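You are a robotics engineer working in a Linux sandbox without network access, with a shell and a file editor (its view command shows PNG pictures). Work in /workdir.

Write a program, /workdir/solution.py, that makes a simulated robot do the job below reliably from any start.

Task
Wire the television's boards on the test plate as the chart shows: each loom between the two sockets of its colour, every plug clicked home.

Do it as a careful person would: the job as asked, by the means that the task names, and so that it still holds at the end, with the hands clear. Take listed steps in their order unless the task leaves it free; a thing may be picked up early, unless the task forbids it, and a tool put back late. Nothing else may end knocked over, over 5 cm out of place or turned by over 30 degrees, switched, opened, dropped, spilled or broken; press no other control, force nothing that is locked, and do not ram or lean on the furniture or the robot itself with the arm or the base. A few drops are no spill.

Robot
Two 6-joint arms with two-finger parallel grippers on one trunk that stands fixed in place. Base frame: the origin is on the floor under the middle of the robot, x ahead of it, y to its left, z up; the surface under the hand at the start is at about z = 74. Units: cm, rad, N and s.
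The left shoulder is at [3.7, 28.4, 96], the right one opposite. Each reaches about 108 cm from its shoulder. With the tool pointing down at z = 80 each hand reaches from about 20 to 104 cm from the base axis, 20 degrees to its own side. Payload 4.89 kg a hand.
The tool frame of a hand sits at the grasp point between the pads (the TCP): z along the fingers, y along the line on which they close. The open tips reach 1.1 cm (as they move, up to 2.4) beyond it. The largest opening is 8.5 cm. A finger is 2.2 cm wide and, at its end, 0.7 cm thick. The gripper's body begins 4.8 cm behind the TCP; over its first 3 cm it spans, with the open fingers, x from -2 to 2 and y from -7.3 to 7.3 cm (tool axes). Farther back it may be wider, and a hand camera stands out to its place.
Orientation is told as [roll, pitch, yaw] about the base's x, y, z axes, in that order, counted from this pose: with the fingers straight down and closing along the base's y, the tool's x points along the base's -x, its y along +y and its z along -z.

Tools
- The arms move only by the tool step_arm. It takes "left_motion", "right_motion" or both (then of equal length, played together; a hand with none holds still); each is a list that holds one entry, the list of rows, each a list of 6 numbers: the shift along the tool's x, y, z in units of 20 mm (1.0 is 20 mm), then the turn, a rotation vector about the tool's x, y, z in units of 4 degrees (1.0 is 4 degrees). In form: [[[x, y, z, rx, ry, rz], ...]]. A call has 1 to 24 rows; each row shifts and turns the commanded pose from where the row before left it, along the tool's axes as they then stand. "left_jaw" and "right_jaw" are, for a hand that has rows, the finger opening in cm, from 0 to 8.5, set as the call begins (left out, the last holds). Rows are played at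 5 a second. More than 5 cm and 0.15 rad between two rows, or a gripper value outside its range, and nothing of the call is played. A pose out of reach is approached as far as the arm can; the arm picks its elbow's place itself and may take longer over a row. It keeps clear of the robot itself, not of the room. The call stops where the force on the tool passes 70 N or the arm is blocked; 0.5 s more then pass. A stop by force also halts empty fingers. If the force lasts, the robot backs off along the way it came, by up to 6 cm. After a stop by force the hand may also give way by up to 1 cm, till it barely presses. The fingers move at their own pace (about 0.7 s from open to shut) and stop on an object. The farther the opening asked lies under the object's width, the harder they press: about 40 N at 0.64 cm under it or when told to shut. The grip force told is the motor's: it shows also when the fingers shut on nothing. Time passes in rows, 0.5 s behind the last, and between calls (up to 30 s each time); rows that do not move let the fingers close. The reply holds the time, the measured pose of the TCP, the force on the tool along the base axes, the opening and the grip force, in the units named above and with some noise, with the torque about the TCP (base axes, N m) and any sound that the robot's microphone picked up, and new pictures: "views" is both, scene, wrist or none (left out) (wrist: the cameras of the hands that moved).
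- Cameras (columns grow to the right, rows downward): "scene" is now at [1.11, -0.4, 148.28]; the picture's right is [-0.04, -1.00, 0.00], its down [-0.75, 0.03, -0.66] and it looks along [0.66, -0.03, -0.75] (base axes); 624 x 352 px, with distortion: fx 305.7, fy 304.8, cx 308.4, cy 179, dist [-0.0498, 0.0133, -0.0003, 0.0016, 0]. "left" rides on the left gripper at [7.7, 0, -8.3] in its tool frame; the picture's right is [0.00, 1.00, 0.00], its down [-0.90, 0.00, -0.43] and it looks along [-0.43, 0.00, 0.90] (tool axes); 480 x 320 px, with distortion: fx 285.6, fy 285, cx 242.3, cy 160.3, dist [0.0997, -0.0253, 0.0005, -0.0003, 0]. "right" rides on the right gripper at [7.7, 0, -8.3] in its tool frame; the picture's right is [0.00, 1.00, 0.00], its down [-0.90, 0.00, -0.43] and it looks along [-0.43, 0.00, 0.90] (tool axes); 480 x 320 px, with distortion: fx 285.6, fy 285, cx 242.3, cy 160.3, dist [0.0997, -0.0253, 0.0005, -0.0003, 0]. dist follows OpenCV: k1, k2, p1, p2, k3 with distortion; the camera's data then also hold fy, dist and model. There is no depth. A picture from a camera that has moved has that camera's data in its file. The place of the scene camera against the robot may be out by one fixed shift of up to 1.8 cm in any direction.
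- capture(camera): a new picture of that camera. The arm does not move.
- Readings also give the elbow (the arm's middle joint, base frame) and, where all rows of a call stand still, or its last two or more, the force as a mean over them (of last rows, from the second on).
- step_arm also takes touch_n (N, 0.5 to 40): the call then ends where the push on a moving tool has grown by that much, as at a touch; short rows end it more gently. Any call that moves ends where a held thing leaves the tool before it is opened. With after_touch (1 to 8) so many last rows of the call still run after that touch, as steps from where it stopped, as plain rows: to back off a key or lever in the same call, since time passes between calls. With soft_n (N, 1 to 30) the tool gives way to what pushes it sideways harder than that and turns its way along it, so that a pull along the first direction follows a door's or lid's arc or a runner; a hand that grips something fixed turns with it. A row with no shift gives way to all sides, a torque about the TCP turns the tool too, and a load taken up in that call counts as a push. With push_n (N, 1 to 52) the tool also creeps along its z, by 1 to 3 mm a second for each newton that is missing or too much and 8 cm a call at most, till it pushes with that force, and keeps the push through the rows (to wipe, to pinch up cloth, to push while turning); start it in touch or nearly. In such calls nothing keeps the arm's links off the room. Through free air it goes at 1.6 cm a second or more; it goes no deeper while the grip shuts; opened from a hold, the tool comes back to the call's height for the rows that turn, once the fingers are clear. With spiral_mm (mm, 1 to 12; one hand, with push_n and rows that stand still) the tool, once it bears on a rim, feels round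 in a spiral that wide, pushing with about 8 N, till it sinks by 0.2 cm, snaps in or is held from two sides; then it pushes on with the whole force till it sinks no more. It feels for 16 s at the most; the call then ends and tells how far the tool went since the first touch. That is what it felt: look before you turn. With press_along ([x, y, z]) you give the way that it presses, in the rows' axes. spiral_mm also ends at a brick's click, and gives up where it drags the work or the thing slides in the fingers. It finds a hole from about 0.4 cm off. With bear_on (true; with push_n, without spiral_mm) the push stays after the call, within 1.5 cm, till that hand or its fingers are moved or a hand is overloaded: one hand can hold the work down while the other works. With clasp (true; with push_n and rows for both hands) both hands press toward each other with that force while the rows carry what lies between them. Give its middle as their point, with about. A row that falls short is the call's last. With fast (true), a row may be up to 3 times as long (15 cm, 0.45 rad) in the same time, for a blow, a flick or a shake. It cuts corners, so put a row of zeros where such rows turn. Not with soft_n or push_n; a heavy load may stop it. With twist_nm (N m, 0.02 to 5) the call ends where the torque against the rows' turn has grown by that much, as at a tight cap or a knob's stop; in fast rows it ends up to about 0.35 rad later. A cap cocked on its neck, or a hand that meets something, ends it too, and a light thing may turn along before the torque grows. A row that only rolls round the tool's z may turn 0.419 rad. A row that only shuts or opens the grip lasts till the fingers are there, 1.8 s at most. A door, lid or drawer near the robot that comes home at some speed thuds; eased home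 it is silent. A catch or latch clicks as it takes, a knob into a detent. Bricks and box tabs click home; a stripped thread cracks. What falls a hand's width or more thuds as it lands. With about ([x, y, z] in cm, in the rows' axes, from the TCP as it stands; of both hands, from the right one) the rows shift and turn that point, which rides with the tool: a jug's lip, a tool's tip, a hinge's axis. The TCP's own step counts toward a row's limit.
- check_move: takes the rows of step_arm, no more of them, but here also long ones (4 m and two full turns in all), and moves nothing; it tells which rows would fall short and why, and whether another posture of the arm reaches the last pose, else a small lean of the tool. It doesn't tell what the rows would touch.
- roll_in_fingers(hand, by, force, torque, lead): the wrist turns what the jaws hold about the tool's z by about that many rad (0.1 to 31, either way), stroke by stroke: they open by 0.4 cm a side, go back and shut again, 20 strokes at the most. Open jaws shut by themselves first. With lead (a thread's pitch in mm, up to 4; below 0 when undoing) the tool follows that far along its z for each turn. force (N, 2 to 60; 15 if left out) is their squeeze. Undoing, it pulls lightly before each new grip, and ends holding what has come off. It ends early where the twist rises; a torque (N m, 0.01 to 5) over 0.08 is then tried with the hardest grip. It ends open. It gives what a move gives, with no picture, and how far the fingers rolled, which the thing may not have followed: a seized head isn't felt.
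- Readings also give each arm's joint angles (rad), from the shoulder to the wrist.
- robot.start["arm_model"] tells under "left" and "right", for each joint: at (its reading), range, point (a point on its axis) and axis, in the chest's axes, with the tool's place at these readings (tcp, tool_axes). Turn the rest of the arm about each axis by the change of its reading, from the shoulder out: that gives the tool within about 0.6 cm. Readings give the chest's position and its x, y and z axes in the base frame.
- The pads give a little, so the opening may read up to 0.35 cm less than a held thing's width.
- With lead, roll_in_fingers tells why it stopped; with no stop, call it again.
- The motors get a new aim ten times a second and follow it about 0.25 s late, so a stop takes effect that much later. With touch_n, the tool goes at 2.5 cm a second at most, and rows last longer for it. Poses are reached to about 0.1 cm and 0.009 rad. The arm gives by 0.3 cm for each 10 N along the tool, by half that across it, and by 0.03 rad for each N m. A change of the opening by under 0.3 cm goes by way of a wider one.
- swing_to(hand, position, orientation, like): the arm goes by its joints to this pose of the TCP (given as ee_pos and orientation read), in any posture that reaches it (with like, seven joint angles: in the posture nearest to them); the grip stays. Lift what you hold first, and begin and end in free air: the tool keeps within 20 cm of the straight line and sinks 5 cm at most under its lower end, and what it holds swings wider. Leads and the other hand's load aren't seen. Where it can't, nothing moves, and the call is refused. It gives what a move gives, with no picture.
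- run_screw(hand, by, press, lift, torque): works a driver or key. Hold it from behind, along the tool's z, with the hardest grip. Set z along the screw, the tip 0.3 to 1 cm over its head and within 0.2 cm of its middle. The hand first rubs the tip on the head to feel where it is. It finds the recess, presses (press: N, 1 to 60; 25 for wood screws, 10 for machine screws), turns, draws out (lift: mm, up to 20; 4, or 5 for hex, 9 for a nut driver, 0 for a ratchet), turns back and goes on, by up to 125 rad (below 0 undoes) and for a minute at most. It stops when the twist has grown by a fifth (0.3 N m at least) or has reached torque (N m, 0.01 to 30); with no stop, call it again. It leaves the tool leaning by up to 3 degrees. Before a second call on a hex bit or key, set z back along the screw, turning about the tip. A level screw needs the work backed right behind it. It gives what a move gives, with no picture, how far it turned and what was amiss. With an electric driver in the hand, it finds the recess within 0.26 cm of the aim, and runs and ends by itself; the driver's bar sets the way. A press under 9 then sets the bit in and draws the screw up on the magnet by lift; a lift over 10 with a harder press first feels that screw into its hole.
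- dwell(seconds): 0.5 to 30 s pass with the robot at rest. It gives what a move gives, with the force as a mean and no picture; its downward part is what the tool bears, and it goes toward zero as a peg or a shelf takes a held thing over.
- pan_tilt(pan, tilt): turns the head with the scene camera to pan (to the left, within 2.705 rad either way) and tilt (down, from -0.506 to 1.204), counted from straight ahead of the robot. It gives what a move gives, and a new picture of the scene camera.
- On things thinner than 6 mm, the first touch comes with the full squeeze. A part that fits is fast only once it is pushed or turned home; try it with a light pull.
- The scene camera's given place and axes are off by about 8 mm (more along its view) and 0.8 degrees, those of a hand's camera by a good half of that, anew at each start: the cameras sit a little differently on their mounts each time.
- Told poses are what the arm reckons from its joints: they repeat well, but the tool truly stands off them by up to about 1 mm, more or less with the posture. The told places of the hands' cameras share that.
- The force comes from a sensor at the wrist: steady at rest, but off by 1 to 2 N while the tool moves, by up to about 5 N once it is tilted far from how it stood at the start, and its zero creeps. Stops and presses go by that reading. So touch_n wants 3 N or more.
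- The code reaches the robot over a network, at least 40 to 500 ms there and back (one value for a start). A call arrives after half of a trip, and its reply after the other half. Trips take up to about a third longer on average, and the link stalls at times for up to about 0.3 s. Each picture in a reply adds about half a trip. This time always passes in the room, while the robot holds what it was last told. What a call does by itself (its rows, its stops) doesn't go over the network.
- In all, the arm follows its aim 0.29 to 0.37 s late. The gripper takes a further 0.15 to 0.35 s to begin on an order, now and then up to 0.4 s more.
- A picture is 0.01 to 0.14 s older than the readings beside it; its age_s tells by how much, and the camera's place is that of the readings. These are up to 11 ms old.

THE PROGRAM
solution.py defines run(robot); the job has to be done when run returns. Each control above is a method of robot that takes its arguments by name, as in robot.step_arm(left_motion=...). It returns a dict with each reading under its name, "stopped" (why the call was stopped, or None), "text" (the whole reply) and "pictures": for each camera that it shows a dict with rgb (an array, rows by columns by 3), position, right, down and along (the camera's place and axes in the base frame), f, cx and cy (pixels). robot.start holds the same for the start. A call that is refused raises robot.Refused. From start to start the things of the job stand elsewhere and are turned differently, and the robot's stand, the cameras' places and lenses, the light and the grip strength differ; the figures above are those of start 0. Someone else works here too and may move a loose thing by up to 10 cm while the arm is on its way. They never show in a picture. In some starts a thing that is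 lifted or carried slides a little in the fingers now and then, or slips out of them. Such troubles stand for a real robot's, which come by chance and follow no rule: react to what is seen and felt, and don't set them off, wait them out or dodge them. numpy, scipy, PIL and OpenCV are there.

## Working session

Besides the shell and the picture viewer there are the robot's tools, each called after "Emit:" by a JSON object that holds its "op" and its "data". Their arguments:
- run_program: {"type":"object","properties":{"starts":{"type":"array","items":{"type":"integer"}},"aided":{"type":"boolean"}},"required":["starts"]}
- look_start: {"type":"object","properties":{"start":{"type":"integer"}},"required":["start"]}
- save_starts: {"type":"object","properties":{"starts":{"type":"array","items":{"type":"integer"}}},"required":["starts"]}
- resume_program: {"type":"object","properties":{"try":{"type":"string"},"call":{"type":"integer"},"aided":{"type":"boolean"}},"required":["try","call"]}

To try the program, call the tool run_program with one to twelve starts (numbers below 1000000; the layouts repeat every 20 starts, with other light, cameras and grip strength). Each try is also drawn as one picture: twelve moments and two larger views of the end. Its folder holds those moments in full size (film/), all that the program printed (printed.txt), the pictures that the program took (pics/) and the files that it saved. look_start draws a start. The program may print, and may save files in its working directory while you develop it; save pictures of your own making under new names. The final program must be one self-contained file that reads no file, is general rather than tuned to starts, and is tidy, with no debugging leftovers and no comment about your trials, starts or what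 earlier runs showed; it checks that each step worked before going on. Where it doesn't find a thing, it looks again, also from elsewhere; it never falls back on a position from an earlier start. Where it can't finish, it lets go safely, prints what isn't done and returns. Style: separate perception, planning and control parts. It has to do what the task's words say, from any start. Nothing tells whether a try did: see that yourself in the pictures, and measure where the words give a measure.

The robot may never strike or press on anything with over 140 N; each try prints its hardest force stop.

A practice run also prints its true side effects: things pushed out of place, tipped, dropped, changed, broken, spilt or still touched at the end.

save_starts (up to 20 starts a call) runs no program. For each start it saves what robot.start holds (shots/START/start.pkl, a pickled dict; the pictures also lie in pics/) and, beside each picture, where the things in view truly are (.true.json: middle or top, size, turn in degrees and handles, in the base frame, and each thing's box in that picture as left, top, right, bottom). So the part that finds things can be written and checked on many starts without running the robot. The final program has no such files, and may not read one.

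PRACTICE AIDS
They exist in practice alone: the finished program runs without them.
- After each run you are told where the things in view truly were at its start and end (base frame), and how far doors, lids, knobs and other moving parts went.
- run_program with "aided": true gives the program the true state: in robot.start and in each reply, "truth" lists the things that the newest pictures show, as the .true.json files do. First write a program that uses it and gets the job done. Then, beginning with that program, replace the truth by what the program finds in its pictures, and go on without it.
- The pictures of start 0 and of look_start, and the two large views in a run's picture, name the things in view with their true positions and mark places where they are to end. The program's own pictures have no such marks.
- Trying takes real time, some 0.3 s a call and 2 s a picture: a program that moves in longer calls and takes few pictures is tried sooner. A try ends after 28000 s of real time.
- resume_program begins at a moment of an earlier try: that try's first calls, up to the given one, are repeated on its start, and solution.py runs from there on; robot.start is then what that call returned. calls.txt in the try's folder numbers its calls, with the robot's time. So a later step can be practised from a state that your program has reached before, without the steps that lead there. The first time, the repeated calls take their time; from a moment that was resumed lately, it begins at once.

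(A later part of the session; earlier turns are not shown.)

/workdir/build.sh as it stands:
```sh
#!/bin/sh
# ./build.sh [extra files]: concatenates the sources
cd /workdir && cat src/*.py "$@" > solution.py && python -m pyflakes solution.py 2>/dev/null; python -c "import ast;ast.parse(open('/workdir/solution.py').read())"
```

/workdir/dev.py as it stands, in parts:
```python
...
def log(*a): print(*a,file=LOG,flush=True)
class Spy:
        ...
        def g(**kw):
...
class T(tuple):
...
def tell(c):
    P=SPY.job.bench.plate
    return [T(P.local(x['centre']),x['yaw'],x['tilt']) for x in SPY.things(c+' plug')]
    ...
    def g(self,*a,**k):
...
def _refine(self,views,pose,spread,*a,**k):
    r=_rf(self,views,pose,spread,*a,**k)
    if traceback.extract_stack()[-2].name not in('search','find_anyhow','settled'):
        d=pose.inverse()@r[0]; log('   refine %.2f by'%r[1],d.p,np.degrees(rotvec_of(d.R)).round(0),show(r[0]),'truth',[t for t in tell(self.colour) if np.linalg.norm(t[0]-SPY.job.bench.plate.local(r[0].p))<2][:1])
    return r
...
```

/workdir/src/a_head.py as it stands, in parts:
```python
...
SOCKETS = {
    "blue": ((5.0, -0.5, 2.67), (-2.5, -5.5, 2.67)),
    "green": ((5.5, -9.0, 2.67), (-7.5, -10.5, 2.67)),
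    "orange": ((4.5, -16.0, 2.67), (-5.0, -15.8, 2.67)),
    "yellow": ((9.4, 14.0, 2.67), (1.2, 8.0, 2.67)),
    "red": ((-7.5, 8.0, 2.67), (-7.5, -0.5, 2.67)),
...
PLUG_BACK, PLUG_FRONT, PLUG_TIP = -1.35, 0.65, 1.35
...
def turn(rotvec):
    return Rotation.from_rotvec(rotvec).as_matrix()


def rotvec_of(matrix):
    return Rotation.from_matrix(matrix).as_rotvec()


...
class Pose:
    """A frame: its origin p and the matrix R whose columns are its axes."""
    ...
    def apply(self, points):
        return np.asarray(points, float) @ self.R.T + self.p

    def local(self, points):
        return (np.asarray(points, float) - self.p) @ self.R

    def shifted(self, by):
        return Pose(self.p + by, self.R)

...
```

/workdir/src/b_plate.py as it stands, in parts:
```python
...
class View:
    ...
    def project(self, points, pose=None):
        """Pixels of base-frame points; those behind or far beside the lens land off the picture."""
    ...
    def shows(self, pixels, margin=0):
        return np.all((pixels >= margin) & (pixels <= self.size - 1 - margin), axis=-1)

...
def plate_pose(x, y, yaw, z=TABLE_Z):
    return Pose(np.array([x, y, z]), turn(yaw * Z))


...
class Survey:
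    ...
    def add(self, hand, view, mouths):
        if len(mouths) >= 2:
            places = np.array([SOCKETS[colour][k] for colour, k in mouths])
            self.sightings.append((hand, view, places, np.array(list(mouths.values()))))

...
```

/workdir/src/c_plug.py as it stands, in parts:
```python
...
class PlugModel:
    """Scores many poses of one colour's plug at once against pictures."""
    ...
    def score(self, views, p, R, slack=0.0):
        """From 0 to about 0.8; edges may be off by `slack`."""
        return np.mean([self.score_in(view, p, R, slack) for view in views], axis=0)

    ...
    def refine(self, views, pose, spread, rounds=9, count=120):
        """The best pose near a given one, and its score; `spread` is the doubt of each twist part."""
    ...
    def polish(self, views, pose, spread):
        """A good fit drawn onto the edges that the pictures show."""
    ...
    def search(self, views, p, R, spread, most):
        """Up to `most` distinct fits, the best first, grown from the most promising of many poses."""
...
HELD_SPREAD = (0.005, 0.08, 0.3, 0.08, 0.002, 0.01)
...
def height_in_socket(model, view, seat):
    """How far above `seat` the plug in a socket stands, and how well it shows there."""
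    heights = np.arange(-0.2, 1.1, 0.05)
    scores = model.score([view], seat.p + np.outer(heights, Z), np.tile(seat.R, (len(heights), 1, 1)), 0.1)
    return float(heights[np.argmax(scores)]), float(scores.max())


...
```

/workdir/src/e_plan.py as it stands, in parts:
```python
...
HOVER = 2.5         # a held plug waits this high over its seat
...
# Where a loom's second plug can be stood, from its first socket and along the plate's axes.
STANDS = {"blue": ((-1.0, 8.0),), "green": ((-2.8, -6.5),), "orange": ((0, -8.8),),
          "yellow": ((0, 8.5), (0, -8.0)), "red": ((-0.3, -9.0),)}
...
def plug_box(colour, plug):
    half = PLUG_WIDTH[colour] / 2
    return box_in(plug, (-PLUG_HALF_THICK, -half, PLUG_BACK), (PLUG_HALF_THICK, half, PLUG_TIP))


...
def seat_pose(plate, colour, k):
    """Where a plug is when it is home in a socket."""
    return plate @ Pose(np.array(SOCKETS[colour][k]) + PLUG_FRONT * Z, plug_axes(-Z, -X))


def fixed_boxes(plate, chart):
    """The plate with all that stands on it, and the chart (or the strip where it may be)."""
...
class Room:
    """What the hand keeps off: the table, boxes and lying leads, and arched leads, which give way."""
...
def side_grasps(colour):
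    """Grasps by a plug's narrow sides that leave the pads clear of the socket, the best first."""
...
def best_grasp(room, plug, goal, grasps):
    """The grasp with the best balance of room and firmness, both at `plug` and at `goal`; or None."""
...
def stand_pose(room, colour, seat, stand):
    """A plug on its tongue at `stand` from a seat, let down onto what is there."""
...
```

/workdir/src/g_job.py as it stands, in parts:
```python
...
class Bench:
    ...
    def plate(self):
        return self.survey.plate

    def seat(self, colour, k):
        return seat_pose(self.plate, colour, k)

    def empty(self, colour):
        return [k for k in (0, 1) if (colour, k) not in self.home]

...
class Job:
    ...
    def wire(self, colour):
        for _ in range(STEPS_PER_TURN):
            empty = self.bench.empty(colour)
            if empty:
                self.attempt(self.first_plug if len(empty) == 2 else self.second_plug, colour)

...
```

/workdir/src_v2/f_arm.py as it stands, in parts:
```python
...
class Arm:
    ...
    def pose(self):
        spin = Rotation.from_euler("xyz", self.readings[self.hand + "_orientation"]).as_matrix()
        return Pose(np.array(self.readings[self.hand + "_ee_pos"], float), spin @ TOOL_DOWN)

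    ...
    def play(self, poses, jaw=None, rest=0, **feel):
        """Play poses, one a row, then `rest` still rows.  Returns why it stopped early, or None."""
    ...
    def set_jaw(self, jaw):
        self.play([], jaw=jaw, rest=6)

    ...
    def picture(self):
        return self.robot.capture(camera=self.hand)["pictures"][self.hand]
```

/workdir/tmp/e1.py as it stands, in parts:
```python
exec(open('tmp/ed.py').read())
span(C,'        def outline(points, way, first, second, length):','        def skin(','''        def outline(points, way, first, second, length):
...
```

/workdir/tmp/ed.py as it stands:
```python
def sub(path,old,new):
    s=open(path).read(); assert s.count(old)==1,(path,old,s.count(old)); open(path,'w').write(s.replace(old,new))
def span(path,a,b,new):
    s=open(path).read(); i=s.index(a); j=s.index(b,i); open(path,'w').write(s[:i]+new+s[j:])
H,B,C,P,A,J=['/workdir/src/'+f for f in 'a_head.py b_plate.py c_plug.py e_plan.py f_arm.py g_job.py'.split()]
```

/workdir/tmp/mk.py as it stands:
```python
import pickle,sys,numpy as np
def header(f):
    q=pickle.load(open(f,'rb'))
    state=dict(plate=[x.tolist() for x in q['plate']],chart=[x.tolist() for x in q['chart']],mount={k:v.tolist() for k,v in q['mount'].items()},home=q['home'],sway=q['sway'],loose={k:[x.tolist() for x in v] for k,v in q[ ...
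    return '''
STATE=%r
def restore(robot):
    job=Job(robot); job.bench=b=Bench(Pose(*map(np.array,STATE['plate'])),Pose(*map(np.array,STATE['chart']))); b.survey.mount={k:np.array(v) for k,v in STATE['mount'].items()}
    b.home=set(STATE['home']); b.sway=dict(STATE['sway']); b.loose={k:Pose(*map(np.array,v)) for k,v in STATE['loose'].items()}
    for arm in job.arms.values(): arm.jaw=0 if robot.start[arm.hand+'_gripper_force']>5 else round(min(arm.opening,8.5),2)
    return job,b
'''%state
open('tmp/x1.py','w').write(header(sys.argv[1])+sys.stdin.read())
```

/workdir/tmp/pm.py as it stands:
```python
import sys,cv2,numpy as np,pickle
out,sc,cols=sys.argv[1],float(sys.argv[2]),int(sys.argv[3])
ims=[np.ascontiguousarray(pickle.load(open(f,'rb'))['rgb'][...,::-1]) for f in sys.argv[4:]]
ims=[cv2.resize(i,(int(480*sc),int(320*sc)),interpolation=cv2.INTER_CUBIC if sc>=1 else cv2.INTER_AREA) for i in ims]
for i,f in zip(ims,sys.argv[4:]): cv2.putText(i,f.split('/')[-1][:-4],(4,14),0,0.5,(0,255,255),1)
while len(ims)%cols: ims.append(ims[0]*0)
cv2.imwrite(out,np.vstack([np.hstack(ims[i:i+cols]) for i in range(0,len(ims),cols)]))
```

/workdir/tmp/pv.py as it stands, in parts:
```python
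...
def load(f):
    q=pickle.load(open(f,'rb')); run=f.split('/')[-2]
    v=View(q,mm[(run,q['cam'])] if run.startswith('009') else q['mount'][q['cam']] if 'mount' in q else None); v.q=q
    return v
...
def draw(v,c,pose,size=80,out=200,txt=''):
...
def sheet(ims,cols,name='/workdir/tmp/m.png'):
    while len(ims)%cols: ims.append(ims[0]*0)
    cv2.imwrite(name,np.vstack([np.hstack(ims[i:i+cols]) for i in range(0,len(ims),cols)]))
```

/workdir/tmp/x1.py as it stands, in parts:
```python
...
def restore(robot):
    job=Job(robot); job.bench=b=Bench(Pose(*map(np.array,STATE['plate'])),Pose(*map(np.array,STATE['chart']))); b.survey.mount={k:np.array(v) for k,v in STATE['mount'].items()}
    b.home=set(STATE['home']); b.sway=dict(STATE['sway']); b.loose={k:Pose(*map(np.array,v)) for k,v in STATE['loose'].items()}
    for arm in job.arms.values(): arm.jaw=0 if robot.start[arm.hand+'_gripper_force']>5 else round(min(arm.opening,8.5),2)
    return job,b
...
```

```bash
cd /workdir && cat > tmp/c16.py <<'E'
exec(open('tmp/pv.py').read())
import re
fs=sorted(glob.glob('runs/041_start38/p*.pkl'),key=lambda f:int(re.search(r'/p(\d+)_',f).group(1)))
m=PlugModel('green'); ims=[]
for f in fs:
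    n=int(re.search(r'/p(\d+)_',f).group(1))
    if not 203<n<480: continue
    v=load(f); plate=Pose(*v.q['plate']); seat=seat_pose(plate,'green',0)
    if not v.shows(v.project(seat.p),25): continue
    h,s=height_in_socket(m,v,seat); p,s2=m.refine([v],seat.shifted(h*Z),(0.05,0.05,0.1,0.1,0.1,0.05))
    print(f.split('/')[-1],'%.2f %.2f'%(h,s),plate.local(p.p),p.R[:,2],'%.2f'%s2)
    if len(ims)<8: ims.append(draw(v,'green',seat,70,280,str(n)))
sheet(ims,4)
E
python3 tmp/c16.py; sed -n '204,209p' runs/041_start38/calls.txt | cut -c1-250
```

```text
p205_g_plug_in.pkl 1.00 0.24 [ 5.25 -9.09  4.73] [-0.2  -0.03 -0.98] 0.33
p212_g_look_closely.pkl 0.25 0.46 [ 5.51 -8.93  3.46] [-0.14 -0.03 -0.99] 0.57
p215_g_look_closely.pkl 0.30 0.28 [ 5.59 -9.04  3.62] [ 0.11  0.21 -0.97] 0.44
p218_g_second_plug.pkl -0.10 0.29 [ 5.5  -9.    3.29] [-0.28 -0.11 -0.95] 0.46
p225_g_plug_in.pkl 0.30 0.22 [ 5.46 -8.88  3.42] [-0.1  -0.03 -1.  ] 0.25
p236_o_look_closely.pkl 0.25 0.46 [ 5.62 -9.02  3.55] [-0.05 -0.07 -1.  ] 0.58
p239_o_look_closely.pkl 0.25 0.49 [ 5.55 -8.91  3.54] [ 0.03 -0.01 -1.  ] 0.54
p281_o_plug_in.pkl 0.25 0.51 [ 6.15 -8.62  3.22] [-0.04 -0.05 -1.  ] 0.54
p288_o_look_closely.pkl 0.20 0.51 [ 5.56 -9.    3.6 ] [ 0.02  0.01 -1.  ] 0.54
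p291_o_look_closely.pkl 0.10 0.46 [ 5.6  -8.89  3.43] [ 0.07 -0.   -1.  ] 0.53
p301_o_plug_in.pkl 0.25 0.40 [ 5.51 -8.93  3.43] [-0.27 -0.11 -0.96] 0.51
p381_r_plug_in.pkl 0.15 0.24 [ 5.56 -9.08  3.39] [-0.23  0.07 -0.97] 0.28
p388_r_look_closely.pkl -0.05 0.33 [ 5.52 -8.92  3.15] [-0.12  0.01 -0.99] 0.43
p391_r_look_closely.pkl -0.00 0.52 [ 5.47 -9.09  3.23] [-0.09 -0.05 -0.99] 0.54
p394_r_second_plug.pkl 0.10 0.40 [ 5.51 -9.06  3.41] [-0.3  -0.01 -0.95] 0.49
p401_r_plug_in.pkl 0.15 0.34 [ 5.54 -9.01  3.43] [-0.28  0.03 -0.96] 0.43
p410_b_look_closely.pkl 0.20 0.52 [ 5.56 -9.01  3.55] [-0.   -0.06 -1.  ] 0.54
p421_b_look_closely.pkl 0.20 0.51 [ 5.58 -9.02  3.58] [-0.06  0.01 -1.  ] 0.55
p432_b_look_closely.pkl 0.20 0.51 [ 5.59 -9.02  3.57] [-0.06  0.02 -1.  ] 0.55
p443_b_look_closely.pkl 0.20 0.50 [ 5.6  -9.01  3.56] [-0.06  0.01 -1.  ] 0.54
p454_b_look_closely.pkl 0.20 0.51 [ 5.57 -9.01  3.56] [-0.07  0.02 -1.  ] 0.55
p465_b_look_closely.pkl 0.20 0.50 [ 5.58 -9.    3.57] [-0.08  0.04 -1.  ] 0.54
p476_b_look_closely.pkl 0.15 0.49 [ 5.59 -9.02  3.52] [-0.08  0.03 -1.  ] 0.54
204 385.5 s step_arm
205 385.7 s capture
206 387.6 s step_arm
207 396.5 s step_arm
208 399.0 s step_arm
209 401.6 s step_arm
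```

View /workdir/tmp/m.png

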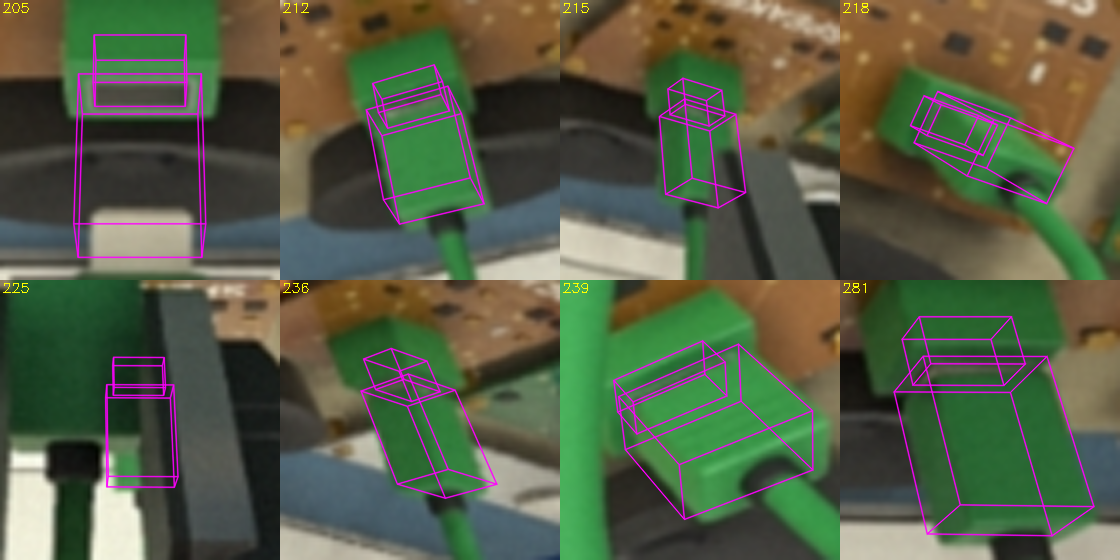

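```bash
cd /workdir && python3 tmp/mk.py runs/041_start38/p205_g_plug_in.pkl <<'E'
def _run(robot):
    job,b=restore(robot); arm=job.arms['right']; seat=b.seat('green',0)
    def tr(t): arm.picture(); log(t,tell('green'),'tool',b.plate.local(arm.pose.p),'f',arm.force,'op',arm.opening)
    tr('before')
    r=robot.step_arm(right_motion=[[[0]*6]*5],push_n=22,spiral_mm=4,press_along=[float(v) for v in arm.aim.R.T@-Z])
    log(r['text']); arm.readings.update(r); arm.aim=arm.pose
    tr('after')
    arm.set_jaw(2.8); tr('open')
    arm.set_jaw(0); tr('shut')
    for k in range(4):
        arm.play([arm.aim.shifted(0.07*Z)],rest=3); tr('pull'); log(arm.heard)
E
./build.sh dev.py tmp/x1.py
```

```text
(no output)
```

Emit:
{"op": "resume_program", "data": {"try": "041_start38", "call": 206, "aided": true}}

```text
start 38: the program ran to its end; ended at 409 s after 15 calls; force stops 0; side effects: green loom b is still touched; picture: runs/042_start38/film.png
truly, at the start (base frame, cm): red loom middle [57.3, 38.0, 74.3]; red plug middle [53.5, 30.3, 74.5], turned 65.0 degrees; red plug middle [57.2, 29.8, 74.5], turned -58.0 degrees; yellow loom middle [67.6, 36.1, 74.3]; yellow plug middle [69.6, 28.2, 74.5], turned -79.0 degrees; yellow plug middle [74.0, 29.7, 74.5], turned 129.0 degrees; blue loom middle [70.5, -32.4, 74.4]; blue plug middle [70.1, -23.9, 74.6], turned 76.0 degrees; blue plug middle [73.0, -24.5, 74.5], turned 76.0 degrees; green loom middle [64.8, -28.6, 74.5]; green plug middle [58.0, -22.9, 74.5], turned 54.0 degrees; green plug middle [62.1, -20.8, 74.5], turned 34.0 degrees; orange loom middle [84.1, -26.7, 74.3]; orange plug middle [78.0, -20.7, 74.5], turned 41.0 degrees; orange plug middle [81.9, -18.4, 74.5], turned -86.0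 degrees; wiring chart middle [94.7, 6.8, 87.3], turned -90.0 degrees
truly, at the end (base frame, cm): red loom middle [57.3, 38.0, 74.3]; red plug middle [53.5, 30.3, 74.5], turned 65.0 degrees; red plug middle [57.2, 29.8, 74.5], turned -58.0 degrees; yellow loom middle [67.6, 36.1, 74.3]; yellow plug middle [69.6, 28.2, 74.5], turned -79.0 degrees; yellow plug middle [74.0, 29.7, 74.5], turned 129.0 degrees; blue loom middle [78.9, 5.9, 78.7]; blue plug middle [73.4, 3.5, 77.3], turned -180.0 degrees; blue plug middle [72.3, 12.2, 76.0], turned 142.0 degrees; green loom middle [79.6, -8.1, 83.4]; green plug middle [75.3, -11.9, 76.5], turned -151.0 degrees; green plug middle [74.2, -5.0, 77.5], turned 180.0 degrees; orange loom middle [84.1, -26.7, 74.3]; orange plug middle [78.0, -20.7, 74.5], turned 41.0 degrees; orange plug middle [81.9, -18.4, 74.5], turned -86.0 degrees; wiring chart middle [94.7, 6.8, 87.3], turned -90.0 degrees
```

```bash
cd /workdir && cut -c1-330 runs/042_start38/log.txt
```

```text
before [[6.91 -15.96 2.46] y-144 t53, [5.53 -9.06 4.46] y-179 t21] tool [3.82 -8.98 6.72] f [0.90 0.20 -1.00] op 1.48
time: 394.9
left_ee_pos: [49.9, 56.07, 107.93]
left_orientation: [-0.005, 0.003, 0.003]
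left_wrist_force: [-0.2, 0.0, 0.1]
left_mean force: [0.15, -0.07, 0.11]
left_torque: [0.01, -0.02, 0.01]
left_grip_width: 8.5
left_gripper_force: 0.1
left_joint angles: [-0.606, -0.105, 0.0, 1.833, 1.721, 1.569, -0.602]
left_elbow: [2.68, 38.91, 138.29]
right_ee_pos: [72.49, -4.87, 79.38]
right_orientation: [-0.002, -0.7, -0.003]
right_wrist_force: [1.7, 0.2, 0.1]
right_mean force: [1.68, -0.38, 8.26]
right_torque: [-0.05, -0.02, -0.07]
right_grip_width: 1.48
right_gripper_force: 37.1
right_joint angles: [0.417, 0.843, 0.0, 1.705, 3.201, 1.838, 0.328]
right_elbow: [34.71, -28.5, 124.29]
right joints allow a turn about the tool's z of: [2.618, -3.316]
the right tool went since the first touch: [0.11, 0.02, -0.7]
chest position: [0.01, 0.01, 95.99]
chest axes: [[1.0, 0.0, 0.0001], [0.0, 1.0, 0.0], [-0.0001, 0.0, 1.0]]
head pan, tilt: [0.138, 0.843]
heard: snap
stopped in row 5 (right hand): it sank and bears again, or is held from two sides; the commanded pose is now the measured one
after [[7.01 -15.96 2.26] y-144 t60, [5.83 -9.06 3.26] y180 t18] tool [4.02 -8.93 5.34] f [1.70 0.20 0.10] op 1.48
open [[6.81 -15.96 2.46] y-151 t46, [5.73 -9.06 3.36] y180 t10] tool [4.04 -8.93 5.35] f [1.20 0.80 -1.20] op 2.81
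shut [[6.81 -15.96 2.46] y-151 t46, [5.73 -9.06 3.36] y-180 t9] tool [4.03 -8.93 5.35] f [1.10 0.50 -1.20] op 1.52
pull [[6.81 -15.96 2.46] y-151 t46, [5.73 -9.06 3.36] y180 t9] tool [4.03 -8.93 5.35] f [1.20 0.40 -1.20] op 1.48
[]
pull [[6.81 -15.96 2.46] y-151 t46, [5.73 -9.06 3.36] y180 t10] tool [4.04 -8.93 5.36] f [0.90 0.40 -4.50] op 1.48
[]
pull [[6.81 -15.96 2.46] y-151 t46, [5.73 -9.06 3.36] y180 t10] tool [4.05 -8.93 5.36] f [-0.40 0.70 -8.30] op 1.48
[]
pull [[6.81 -15.96 2.46] y-151 t45, [5.73 -9.06 3.46] y180 t10] tool [4.09 -8.93 5.43] f [-1.00 0.50 -9.10] op 1.48
[]
real time 39 s
```

```bash
cd /workdir && cat > tmp/c17.py <<'E'
exec(open('tmp/pv.py').read())
fs=['runs/041_start38/p205_g_plug_in.pkl','runs/041_start38/p225_g_plug_in.pkl','runs/041_start38/p072_b_plug_in.pkl']+sorted(glob.glob('runs/041_start37/p*[gb]_plug_in.pkl'))+glob.glob('runs/041_start35/p*g_plug_in.pkl')
ims=[]
for f in fs[:15]:
    v=load(f); im=v.rgb.astype(np.uint8)[130:320,170:320,::-1]; im=cv2.resize(im,None,fx=1.7,fy=1.7,interpolation=cv2.INTER_CUBIC)
    cv2.putText(im,f[14:16]+f[16:23],(2,14),0,0.5,(0,255,255),1); ims.append(im)
sheet(ims,5)
E
python3 tmp/c17.py; sed -n '/first_plug blue/,/first_plug orange/p' runs/041_start37/log.txt | grep -A8 '\] plug_in' | grep -E 'plug_in|refine|press|height'| cut -c1-150
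```

```text
[36] plug_in right blue 0 G(slant55 at[0.48 0 -0.60] play0.65 c0.34)
   refine 0.67 by [0 -0.08 -0.17] [1.00 0 0] P([5.00 -0.45 6.05] a[0 -0.01 -1.00] n[-1.00 0 0]) truth []
   press (4,) False went [-0.53 -0.20 -1.15] force [-0.50 1.60 12.50] opening 2.80
   refine 0.59 by [0 0.10 -0.28] [-2.00 0 0] P([5.02 -0.56 5.65] a[-0.01 0.05 -1.00] n[-1.00 0.02 0.01]) truth []
   press (6,) False went [0.18 0.05 -0.59] force [-3.30 3.20 12.10] opening 2.80
   height blue [5.00 -0.50] 0.40 0.55
   refine 0.63 by [0 -0.09 -0.17] [2.00 0 0] P([5.10 -0.81 5.52] a[-0.01 -0.04 -1.00] n[-1.00 0 0.01]) truth []
   press (6,) True went [-0.25 0.11 -0.76] force [-1.40 -1.40 6.60] opening 2.80
[66] plug_in right blue 1 G(slant62 at[0.25 0 0.01] play0.65 c0.06)
   refine 0.68 by [0 -0.06 -0.04] [0 0 0] P([-2.43 -5.52 5.85] a[-0.01 -0.01 -1.00] n[-1.00 0 0.01]) truth []
   press (4,) True went [-0.01 0.04 -1.06] force [0.30 -0.60 6.40] opening 2.80
   refine 0.67 by [0 0.10 -0.03] [-4.00 0 0] P([-16.74 -21.92 0.50] a[-0.59 0.81 0] n[0 0 1.00]) truth []
   refine 0.69 by [0 0.09 0] [-5.00 0 0] P([-20.46 -24.67 0.50] a[-0.58 0.81 0] n[0 0 1.00]) truth []
[88] plug_in right green 0 G(slant55 at[0.40 0 0.04] play0.65 c0.12)
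   refine 0.58 by [0 -0.06 0.01] [1.00 0 0] P([5.61 -9.08 5.80] a[0 -0.01 -1.00] n[-1.00 0 0]) truth []
   press (4,) True went [-0.16 0.03 -1.05] force [-1.10 -0.70 6.20] opening 1.48
   refine 0.67 by [0 0 0] [0 0 0] P([3.98 -16.11 3.75] a[-0.63 -0.07 -0.78] n[0.76 0.16 -0.63]) truth []
   refine 0.66 by [-0.08 0.05 -0.01] [0 -1.00 1.00] P([3.91 -16.10 3.81] a[-0.64 -0.07 -0.76] n[0.64 -0.59 -0.49]) truth []
   refine 0.65 by [-0.09 0.14 -0.01] [-2.00 -2.00 2.00] P([3.87 -16.04 3.85] a[-0.66 -0.05 -0.75] n[0.12 -0.99 -0.05]) truth []
[123] plug_in right green 1 G(slant55 at[0.60 0 -0.27] play0.65 c0.29)
   refine 0.62 by [0 -0.02 0.19] [0 0 0] P([-7.47 -10.57 5.63] a[0 0.01 -1.00] n[-1.00 0 0]) truth []
   press (4,) True went [-0.20 -0.02 -1.54] force [0.40 -1.10 5.80] opening 1.48
```

View /workdir/tmp/m.png

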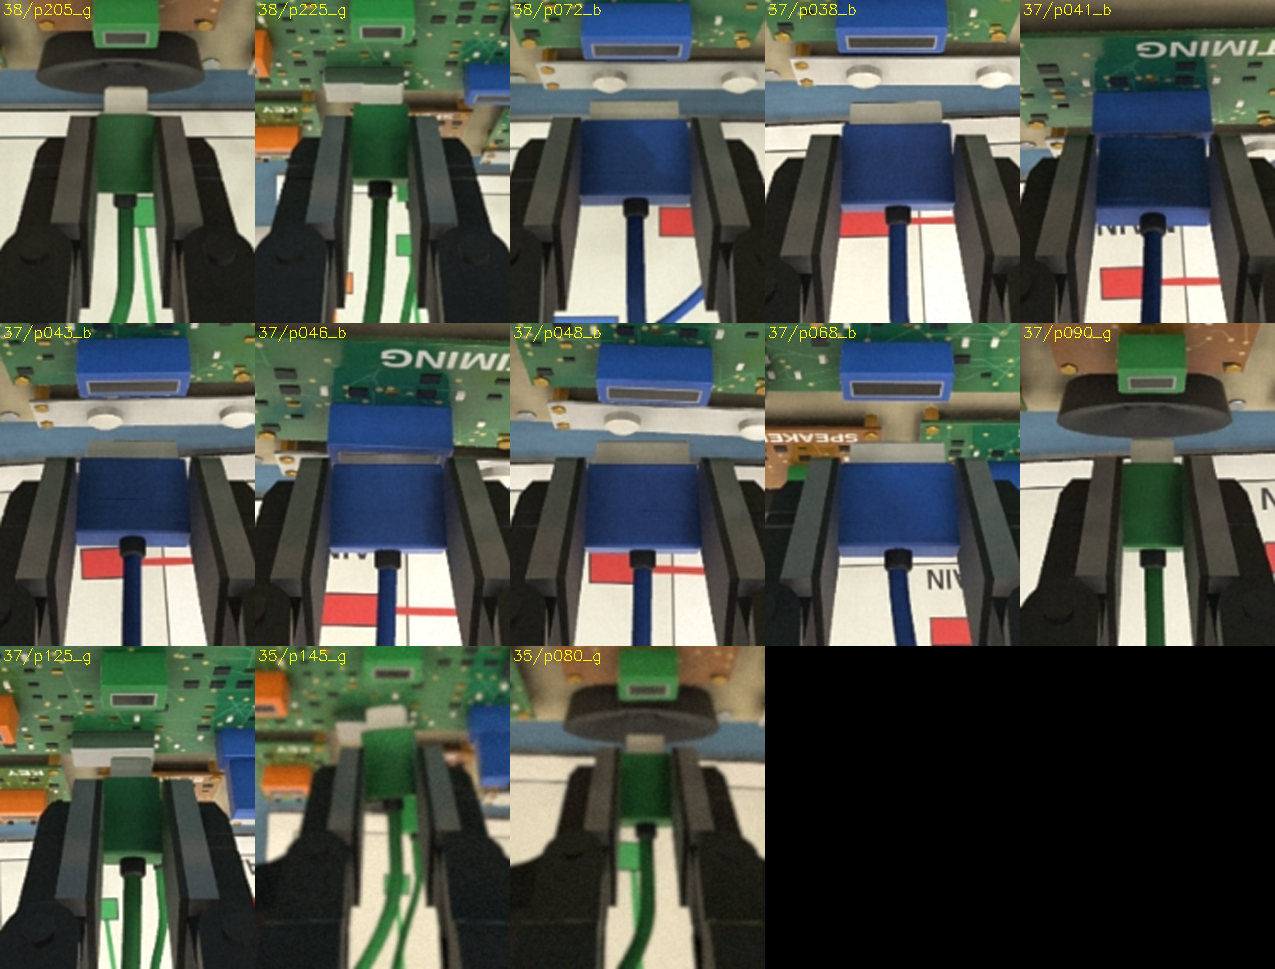

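```bash
cd /workdir && cat > tmp/c18.py <<'E'
exec(open('tmp/pv.py').read())
import re,sys
fs=sorted(glob.glob('runs/03[68]_*/p*_plug_in.pkl')+glob.glob('runs/041_*/p*_plug_in.pkl'))
models={c:PlugModel(c) for c in SOCKETS}; out=[]
for f in fs:
    v=load(f); c=[c for c in SOCKETS if c[0]==f.split('_')[-3]][0]; m=models[c]
    plate=Pose(*v.q['plate']); tool=Pose(*v.q['tool'])
    seat=min((seat_pose(plate,c,k) for k in (0,1)),key=lambda s:np.linalg.norm(s.p-tool.p-2.4*tool.R[:,2]))
    if (tool.p+2.4*tool.R[:,2]-seat.p)[2]<1.8: continue
    pose=seat.shifted(HOVER*Z)
    p0,s0=m.refine([v],pose,HELD_SPREAD)
    pad=np.array([0.1,0,-0.5])
    res=[]
    for a in np.radians(np.arange(-32,33,4)):
        R=turn(a*Y); zs=np.arange(-0.6,0.6,0.04)
        P=p0.apply(pad-R@pad+np.outer(zs,Z)); sc=m.score([v],P,np.tile(p0.R@R,(len(zs),1,1)),0.03)
        res.append((sc.max(),np.degrees(a),zs[sc.argmax()]))
    b=max(res); z0=res[8]
    R=turn(np.radians(b[1])*Y); p1=p0@Pose(pad-R@pad+b[2]*Z,R)
    p2=m.polish([v],p1,(0.02,0.05,0.2,0.05,0.15,0.01))
    a2=np.degrees(rotvec_of(pose.R.T@p2.R)[1])
    out.append((f[8:],c,s0,z0[0],b[0],b[1],a2))
    if abs(b[1])>7 or abs(a2)>7: print(f[10:],'s0 %.2f %.2f best %.2f at %.0f polish %.0f'%(s0,z0[0],b[0],b[1],a2))
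for c in SOCKETS:
    a=np.array([o[5:] for o in out if o[1]==c]); print(c,len(a),np.percentile(a[:,0],[10,50,90]),np.percentile(a[:,1],[10,50,90]))
E
python3 tmp/c18.py
```

```text
tart27/p039_b_plug_in.pkl s0 0.64 0.62 best 0.67 at 16 polish 22
tart27/p081_g_plug_in.pkl s0 0.57 0.56 best 0.58 at 8 polish 11
tart27/p101_g_plug_in.pkl s0 0.53 0.53 best 0.54 at 8 polish 0
tart27/p179_o_plug_in.pkl s0 0.72 0.72 best 0.73 at 16 polish 5
tart27/p184_o_plug_in.pkl s0 0.64 0.63 best 0.67 at 20 polish 17
tart27/p204_o_plug_in.pkl s0 0.67 0.66 best 0.69 at 16 polish 16
tart27/p227_y_plug_in.pkl s0 0.63 0.63 best 0.66 at 16 polish 6
tart27/p247_y_plug_in.pkl s0 0.63 0.62 best 0.66 at 16 polish 16
tart27/p269_r_plug_in.pkl s0 0.69 0.67 best 0.70 at 12 polish 12
tart27/p289_r_plug_in.pkl s0 0.68 0.68 best 0.73 at 16 polish 8
tart28/p038_b_plug_in.pkl s0 0.73 0.73 best 0.75 at 16 polish 12
tart28/p164_g_plug_in.pkl s0 0.65 0.65 best 0.67 at 12 polish 1
tart28/p206_o_plug_in.pkl s0 0.68 0.65 best 0.68 at 12 polish 1
tart28/p226_o_plug_in.pkl s0 0.70 0.70 best 0.74 at 20 polish 22
tart28/p249_y_plug_in.pkl s0 0.71 0.71 best 0.74 at 20 polish 11
tart28/p269_y_plug_in.pkl s0 0.69 0.67 best 0.71 at 16 polish -2
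tart28/p307_r_plug_in.pkl s0 0.67 0.67 best 0.70 at 12 polish 7
tart28/p327_r_plug_in.pkl s0 0.66 0.66 best 0.69 at 20 polish 15
tart29/p038_b_plug_in.pkl s0 0.68 0.67 best 0.72 at 16 polish 7
tart29/p080_g_plug_in.pkl s0 0.56 0.55 best 0.56 at 8 polish 9
tart29/p100_g_plug_in.pkl s0 0.62 0.62 best 0.63 at 8 polish -3
tart29/p122_o_plug_in.pkl s0 0.66 0.65 best 0.68 at 16 polish 1
tart29/p142_o_plug_in.pkl s0 0.70 0.69 best 0.72 at 16 polish -0
tart29/p165_y_plug_in.pkl s0 0.69 0.69 best 0.72 at 16 polish 1
tart29/p185_y_plug_in.pkl s0 0.68 0.67 best 0.71 at 24 polish 29
tart29/p207_r_plug_in.pkl s0 0.70 0.68 best 0.71 at -8 polish -1
tart29/p227_r_plug_in.pkl s0 0.72 0.72 best 0.74 at 12 polish 1
tart30/p038_b_plug_in.pkl s0 0.63 0.62 best 0.65 at 12 polish 13
tart30/p083_g_plug_in.pkl s0 0.55 0.54 best 0.56 at 8 polish 2
tart30/p1136_o_plug_in.pkl s0 0.74 0.72 best 0.73 at 16 polish 11
tart30/p133_g_plug_in.pkl s0 0.66 0.66 best 0.69 at 12 polish 1
tart30/p721_y_plug_in.pkl s0 0.64 0.63 best 0.65 at 16 polish 9
tart30/p741_y_plug_in.pkl s0 0.60 0.60 best 0.63 at 20 polish 2
tart30/p763_r_plug_in.pkl s0 0.65 0.64 best 0.67 at 16 polish 15
tart30/p783_r_plug_in.pkl s0 0.69 0.68 best 0.73 at 16 polish 3
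tart31/p039_b_plug_in.pkl s0 0.67 0.66 best 0.70 at 16 polish 18
tart31/p081_g_plug_in.pkl s0 0.52 0.51 best 0.53 at 12 polish 6
tart31/p101_g_plug_in.pkl s0 0.56 0.55 best 0.56 at 8 polish 1
tart31/p123_o_plug_in.pkl s0 0.71 0.71 best 0.74 at 20 polish 15
tart31/p143_o_plug_in.pkl s0 0.74 0.73 best 0.75 at 20 polish 6
tart31/p166_y_plug_in.pkl s0 0.64 0.64 best 0.66 at 20 polish 1
tart31/p186_y_plug_in.pkl s0 0.62 0.62 best 0.64 at 20 polish -3
tart31/p208_r_plug_in.pkl s0 0.66 0.66 best 0.68 at 16 polish -1
tart31/p228_r_plug_in.pkl s0 0.71 0.71 best 0.73 at 8 polish -0
tart32/p038_b_plug_in.pkl s0 0.67 0.67 best 0.70 at 8 polish 3
tart32/p080_g_plug_in.pkl s0 0.57 0.56 best 0.57 at 8 polish 11
tart32/p146_g_plug_in.pkl s0 0.60 0.60 best 0.62 at 12 polish -2
tart32/p168_o_plug_in.pkl s0 0.68 0.66 best 0.70 at 16 polish 11
tart32/p188_o_plug_in.pkl s0 0.72 0.68 best 0.72 at 20 polish 9
tart32/p211_y_plug_in.pkl s0 0.72 0.72 best 0.73 at 20 polish 34
tart32/p231_y_plug_in.pkl s0 0.67 0.67 best 0.69 at 20 polish 16
tart32/p269_r_plug_in.pkl s0 0.67 0.67 best 0.69 at 12 polish 12
tart32/p289_r_plug_in.pkl s0 0.66 0.66 best 0.69 at 16 polish 3
tart33/p038_b_plug_in.pkl s0 0.68 0.68 best 0.72 at 8 polish 5
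tart33/p080_g_plug_in.pkl s0 0.64 0.64 best 0.66 at 16 polish -1
tart33/p117_g_plug_in.pkl s0 0.67 0.66 best 0.68 at 16 polish -4
tart33/p139_o_plug_in.pkl s0 0.69 0.67 best 0.72 at 20 polish 11
tart33/p159_o_plug_in.pkl s0 0.70 0.70 best 0.74 at 16 polish 3
tart33/p195_y_plug_in.pkl s0 0.66 0.65 best 0.68 at 16 polish 10
tart33/p215_y_plug_in.pkl s0 0.63 0.62 best 0.66 at 20 polish 19
tart33/p237_r_plug_in.pkl s0 0.71 0.70 best 0.72 at -8 polish 0
tart33/p257_r_plug_in.pkl s0 0.66 0.66 best 0.69 at 12 polish -1
tart34/p039_b_plug_in.pkl s0 0.64 0.63 best 0.66 at 8 polish -1
tart34/p081_g_plug_in.pkl s0 0.52 0.51 best 0.52 at 8 polish 8
tart34/p120_g_plug_in.pkl s0 0.58 0.57 best 0.59 at 20 polish 10
tart34/p177_o_plug_in.pkl s0 0.70 0.69 best 0.74 at 20 polish 32
tart34/p197_o_plug_in.pkl s0 0.70 0.70 best 0.74 at 20 polish 6
tart34/p220_y_plug_in.pkl s0 0.62 0.61 best 0.64 at 16 polish 7
tart34/p240_y_plug_in.pkl s0 0.61 0.60 best 0.63 at 20 polish -1
tart34/p278_r_plug_in.pkl s0 0.70 0.69 best 0.72 at 12 polish 0
tart34/p298_r_plug_in.pkl s0 0.69 0.68 best 0.71 at 20 polish 0
tart35/p038_b_plug_in.pkl s0 0.60 0.59 best 0.61 at 12 polish 14
tart35/p058_b_plug_in.pkl s0 0.65 0.63 best 0.66 at -8 polish -3
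tart35/p080_g_plug_in.pkl s0 0.51 0.50 best 0.52 at 8 polish 12
tart35/p145_g_plug_in.pkl s0 0.62 0.61 best 0.68 at 24 polish 20
tart35/p201_o_plug_in.pkl s0 0.66 0.65 best 0.70 at 20 polish 30
tart35/p244_y_plug_in.pkl s0 0.69 0.67 best 0.72 at 20 polish 0
tart35/p286_r_plug_in.pkl s0 0.68 0.68 best 0.71 at 16 polish 4
tart35/p306_r_plug_in.pkl s0 0.66 0.65 best 0.67 at 20 polish 21
tart36/p038_b_plug_in.pkl s0 0.64 0.63 best 0.68 at 8 polish 6
tart36/p080_g_plug_in.pkl s0 0.53 0.51 best 0.53 at 8 polish 10
tart36/p100_g_plug_in.pkl s0 0.60 0.60 best 0.61 at 8 polish -3
tart36/p122_o_plug_in.pkl s0 0.71 0.71 best 0.73 at 20 polish 22
tart36/p207_r_plug_in.pkl s0 0.68 0.67 best 0.68 at 16 polish -1
tart37/p043_b_plug_in.pkl s0 0.59 0.57 best 0.62 at -16 polish -9
tart37/p048_b_plug_in.pkl s0 0.61 0.61 best 0.64 at 12 polish 30
tart37/p090_g_plug_in.pkl s0 0.57 0.57 best 0.59 at 12 polish 6
tart37/p125_g_plug_in.pkl s0 0.62 0.60 best 0.64 at 20 polish 8
tart37/p147_o_plug_in.pkl s0 0.67 0.67 best 0.71 at 20 polish 28
tart37/p190_y_plug_in.pkl s0 0.68 0.67 best 0.70 at 12 polish 7
tart37/p210_y_plug_in.pkl s0 0.62 0.60 best 0.61 at 20 polish 4
tart37/p232_r_plug_in.pkl s0 0.67 0.66 best 0.69 at 16 polish 14
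tart37/p252_r_plug_in.pkl s0 0.70 0.70 best 0.71 at 16 polish 12
tart38/p205_g_plug_in.pkl s0 0.60 0.59 best 0.63 at 16 polish 20
tart38/p225_g_plug_in.pkl s0 0.67 0.66 best 0.68 at 8 polish 8
tart38/p281_o_plug_in.pkl s0 0.67 0.67 best 0.70 at 12 polish -3
tart38/p301_o_plug_in.pkl s0 0.74 0.73 best 0.74 at 20 polish 8
tart38/p324_y_plug_in.pkl s0 0.64 0.64 best 0.68 at 20 polish 9
tart38/p344_y_plug_in.pkl s0 0.62 0.61 best 0.62 at 16 polish 10
tart38/p381_r_plug_in.pkl s0 0.70 0.69 best 0.71 at 12 polish 2
tart38/p401_r_plug_in.pkl s0 0.72 0.71 best 0.73 at 20 polish 7
blue 25 [-4.  4. 16.] [-2.43  1.34 16.53]
green 24 [ 8.   8.  18.8] [-2.67  5.83 12.07]
orange 25 [ 1.6 16.  20. ] [ 1.05  8.34 25.63]
yellow 24 [ 3.6 18.  20. ] [-0.69  6.85 18.24]
red 24 [ 2.4 16.  20. ] [-0.87  3.15 14.64]
```

```bash
cd /workdir && python3 - <<'E'
exec(open('tmp/ed.py').read())
sub(P,'''STANDS = {"blue": ((-1.0, 8.0),), "green": ((-2.8, -6.5),), "orange": ((0, -8.8),),''','''STANDS = {"blue": ((0.7, 8.3),), "green": ((0, -12.6),), "orange": ((0, -8.8),),''')
s=open('dev.py').read().replace("not in('search','find_anyhow','settled')","not in('search','find_anyhow','settled','<genexpr>')"); open('dev.py','w').write(s)
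E
cat > tmp/c19.py <<'E'
exec(open('tmp/pv.py').read())
plate=plate_pose(68,0,0)
boxes=fixed_boxes(plate,plate_pose(17,10,0,0))+[plug_box(c,seat_pose(plate,c,k)) for c,k in (('blue',0),('blue',1),('green',0))]
room=Room(74,boxes)
seat=seat_pose(plate,'green',0); other=seat_pose(plate,'green',1)
for y in np.arange(-10.4,-14,-0.4):
    out=[]
    for tilt in (0,8,16,24):
        p=stand_pose(room,'green',seat,(0,y)); p=p@Pose(PLUG_TIP*Z,turn(np.radians(-tilt)*X))@Pose(-PLUG_TIP*Z,np.eye(3)); g=best_grasp(room,p,other,side_grasps('green'))
        out.append('%5.2f %3.1f:%4s'%(p.R[1,2],p.p[2]-74,'%.2f'%g.cost if g else '--'))
    print('%5.1f'%(y-9),' '.join(out))
E
python3 tmp/c19.py
python3 tmp/mk.py runs/041_start35/p058_b_plug_in.pkl <<'E'
def _run(robot):
    job,b=restore(robot); b.home.add(('blue',1))
    job.wire('green')
    log('END',b.empty('green'),tell('green'))
E
./build.sh dev.py tmp/x1.py
```

```text
-19.4  0.00 1.9:0.40  0.14 1.9:0.39  0.28 1.9:0.14  0.41 1.8:0.06
-19.8  0.00 1.3:  --  0.14 1.3:0.30  0.28 1.3:0.25  0.41 1.2:0.23
-20.2  0.00 1.3:0.40  0.14 1.3:0.35  0.28 1.3:0.25  0.41 1.2:0.14
-20.6  0.00 1.3:0.11  0.14 1.3:0.24  0.28 1.3:0.11  0.41 1.2:0.13
-21.0  0.00 1.3:0.30  0.14 1.3:0.06  0.28 1.3:0.06  0.41 1.2:0.13
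-21.4  0.00 1.3:0.23  0.14 1.3:0.06  0.28 1.3:0.06  0.41 1.2:0.13
-21.8  0.00 1.3:0.06  0.14 1.3:0.06  0.28 1.3:0.06  0.41 1.2:0.13
-22.2  0.00 1.3:0.06  0.14 1.3:0.06  0.28 1.3:0.06  0.41 1.2:0.13
-22.6  0.00 1.3:0.06  0.14 1.3:0.06  0.28 1.3:0.06  0.41 1.2:0.13
```

Emit:
{"op": "resume_program", "data": {"try": "041_start35", "call": 62, "aided": true}}

```text
start 35: the program ran to its end; ended at 226 s after 43 calls; force stops 0; side effects: none; picture: runs/043_start35/film.png
truly, at the start (base frame, cm): red loom middle [45.1, 37.1, 74.3]; red plug middle [41.2, 29.4, 74.5], turned -87.0 degrees; red plug middle [45.8, 28.5, 74.5], turned -149.0 degrees; yellow loom middle [59.1, 37.3, 74.3]; yellow plug middle [59.9, 28.8, 74.5], turned 79.0 degrees; yellow plug middle [64.2, 30.4, 74.5], turned 127.0 degrees; blue loom middle [56.5, -29.8, 74.3]; blue plug middle [56.9, -21.2, 74.5], turned 65.0 degrees; blue plug middle [61.3, -22.7, 74.5], turned 84.0 degrees; green loom middle [38.8, -19.0, 74.3]; green plug middle [36.8, -10.7, 74.5], turned -73.0 degrees; green plug middle [41.4, -10.8, 74.5], turned -105.0 degrees; orange loom middle [75.8, -28.6, 74.3]; orange plug middle [73.5, -20.3, 74.5], turned 11.0 degrees; orange plug middle [78.1, -20.4, 74.5], turned -116.0 degrees; wiring chart middle [85.3, 4.9, 87.3], turned -94.0 degrees
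truly, at the end (base frame, cm): red loom middle [45.1, 37.1, 74.3]; red plug middle [41.2, 29.4, 74.5], turned -87.0 degrees; red plug middle [45.8, 28.5, 74.5], turned -149.0 degrees; yellow loom middle [59.1, 37.3, 74.3]; yellow plug middle [59.9, 28.8, 74.5], turned 79.0 degrees; yellow plug middle [64.2, 30.4, 74.5], turned 127.0 degrees; blue loom middle [59.2, 3.0, 84.5]; blue plug middle [63.5, 3.5, 77.2], turned 179.0 degrees; blue plug middle [56.0, -1.5, 77.3], turned -180.0 degrees; green loom middle [58.0, -7.4, 84.6]; green plug middle [51.0, -6.5, 77.2], turned -179.0 degrees; green plug middle [64.0, -5.0, 77.2], turned 179.0 degrees; orange loom middle [75.8, -28.6, 74.3]; orange plug middle [73.5, -20.3, 74.5], turned 11.0 degrees; screen cloth middle [70.9, 57.8, 75.3], its own corners [[59.1, 47.4, 74.1], [80.2, 47.4, 74.1], [81.9, 67.1, 74.4], [60.1, 67.6, 74.2]], 43% lying open; wiring chart middle [85.3, 4.9, 87.3], turned -94.0 degrees
```

```bash
cd /workdir && cut -c1-220 runs/043_start35/log.txt | grep -v 'force on the tool'; python3 tmp/pm.py tmp/m.png 0.8 3 runs/043_start35/p*_g_plug_in.pkl runs/043_start35/p*closely.pkl runs/043_start35/p*second_plug.pkl runs/043_start35/p*hang.pkl
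```

```text
[0] first_plug green
   plan_first P([-17.23 -14.84 0.50] a[-0.05 1.00 0] n[0 0 1.00]) twin [0 -4.58 0.37] (0, -12.6) swing 0 top 23
   plan_first P([-17.21 -14.79 0.50] a[0.04 1.00 0] n[0 0 1.00]) twin [0 -4.61 -0.03] (0, -12.6) swing 0 top 23
[9] close_on right P([-17.21 -14.79 0.50] a[0.04 1.00 0] n[0 0 1.00]) G(slant55 at[0.40 0 0.04] play0.65 c0.12)
   opening 1.48 off [-0.01 0.01 0.03]
   hang [-0.61 -5.10 -12.70] [[5.54 -17.59 19.33] y179 t1, [4.93 -22.69 6.63] y177 t15]
[17] plug_in right green 0 G(slant55 at[0.40 0 0.04] play0.65 c0.12)
   refine 0.50 by [0 0.01 -0.05] [0 0 0] P([5.53 -9.07 5.95] a[0 -0.01 -1.00] n[-1.00 0 0]) truth [[5.55 -9.09 5.83] y179 t1]
   press (4,) True went [-0.21 0.02 -1.04] force [1.40 -1.80 2.60] opening 1.48
   truth [[5.43 -21.39 1.43] y179 t22, [5.45 -8.99 3.23] y179 t0]
   way_out 3 [-2.23 -5.01 0.63] tool z [0.61 0.01 -0.79]
[23] second_plug green
[23] look_closely right green [64.07 -17.61 75.32]
   look_closely -> [P([5.44 -21.37 1.54] a[0.01 -0.38 -0.92] n[0.99 -0.13 0.06]) [. .]]
   truth [[5.43 -21.39 1.43] y179 t22, [5.45 -8.99 3.23] y179 t0]
   refine 0.65 by [0.03 -0.01 0.08] [0 4.00 -2.00] P([5.47 -21.40 1.46] a[0.08 -0.38 -0.92] n[0.99 -0.08 0.12]) truth [[5.43 -21.39 1.43] y179 t22]
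[33] close_on right P([5.47 -21.40 1.46] a[0.08 -0.38 -0.92] n[-0.99 0.08 -0.12]) G(slant70 at[0.25 0 -0.61] play0.35 c0.53)
   opening 1.52 off [0.08 0.08 0.06]
[37] plug_in right green 1 G(slant70 at[0.25 0 -0.61] play0.35 c0.53)
   refine 0.59 by [0 0.03 0] [0 0 0] P([-7.51 -10.47 5.80] a[0 0 -1.00] n[-1.00 0 0]) truth [[-7.55 -10.46 5.73] y-179 t4]
   press (4,) True went [-0.08 0.03 -0.92] force [0.90 -0.30 2.50] opening 1.52
   truth [[-7.55 -10.46 3.23] y-179 t2, [5.45 -8.99 3.23] y179 t0]
   way_out 2 [-4.88 -0.01 3.18] tool z [0.37 0 -0.93]
END [] [[-7.55 -10.46 3.23] y-179 t1, [5.45 -8.99 3.23] y179 t0]
real time 137 s
```

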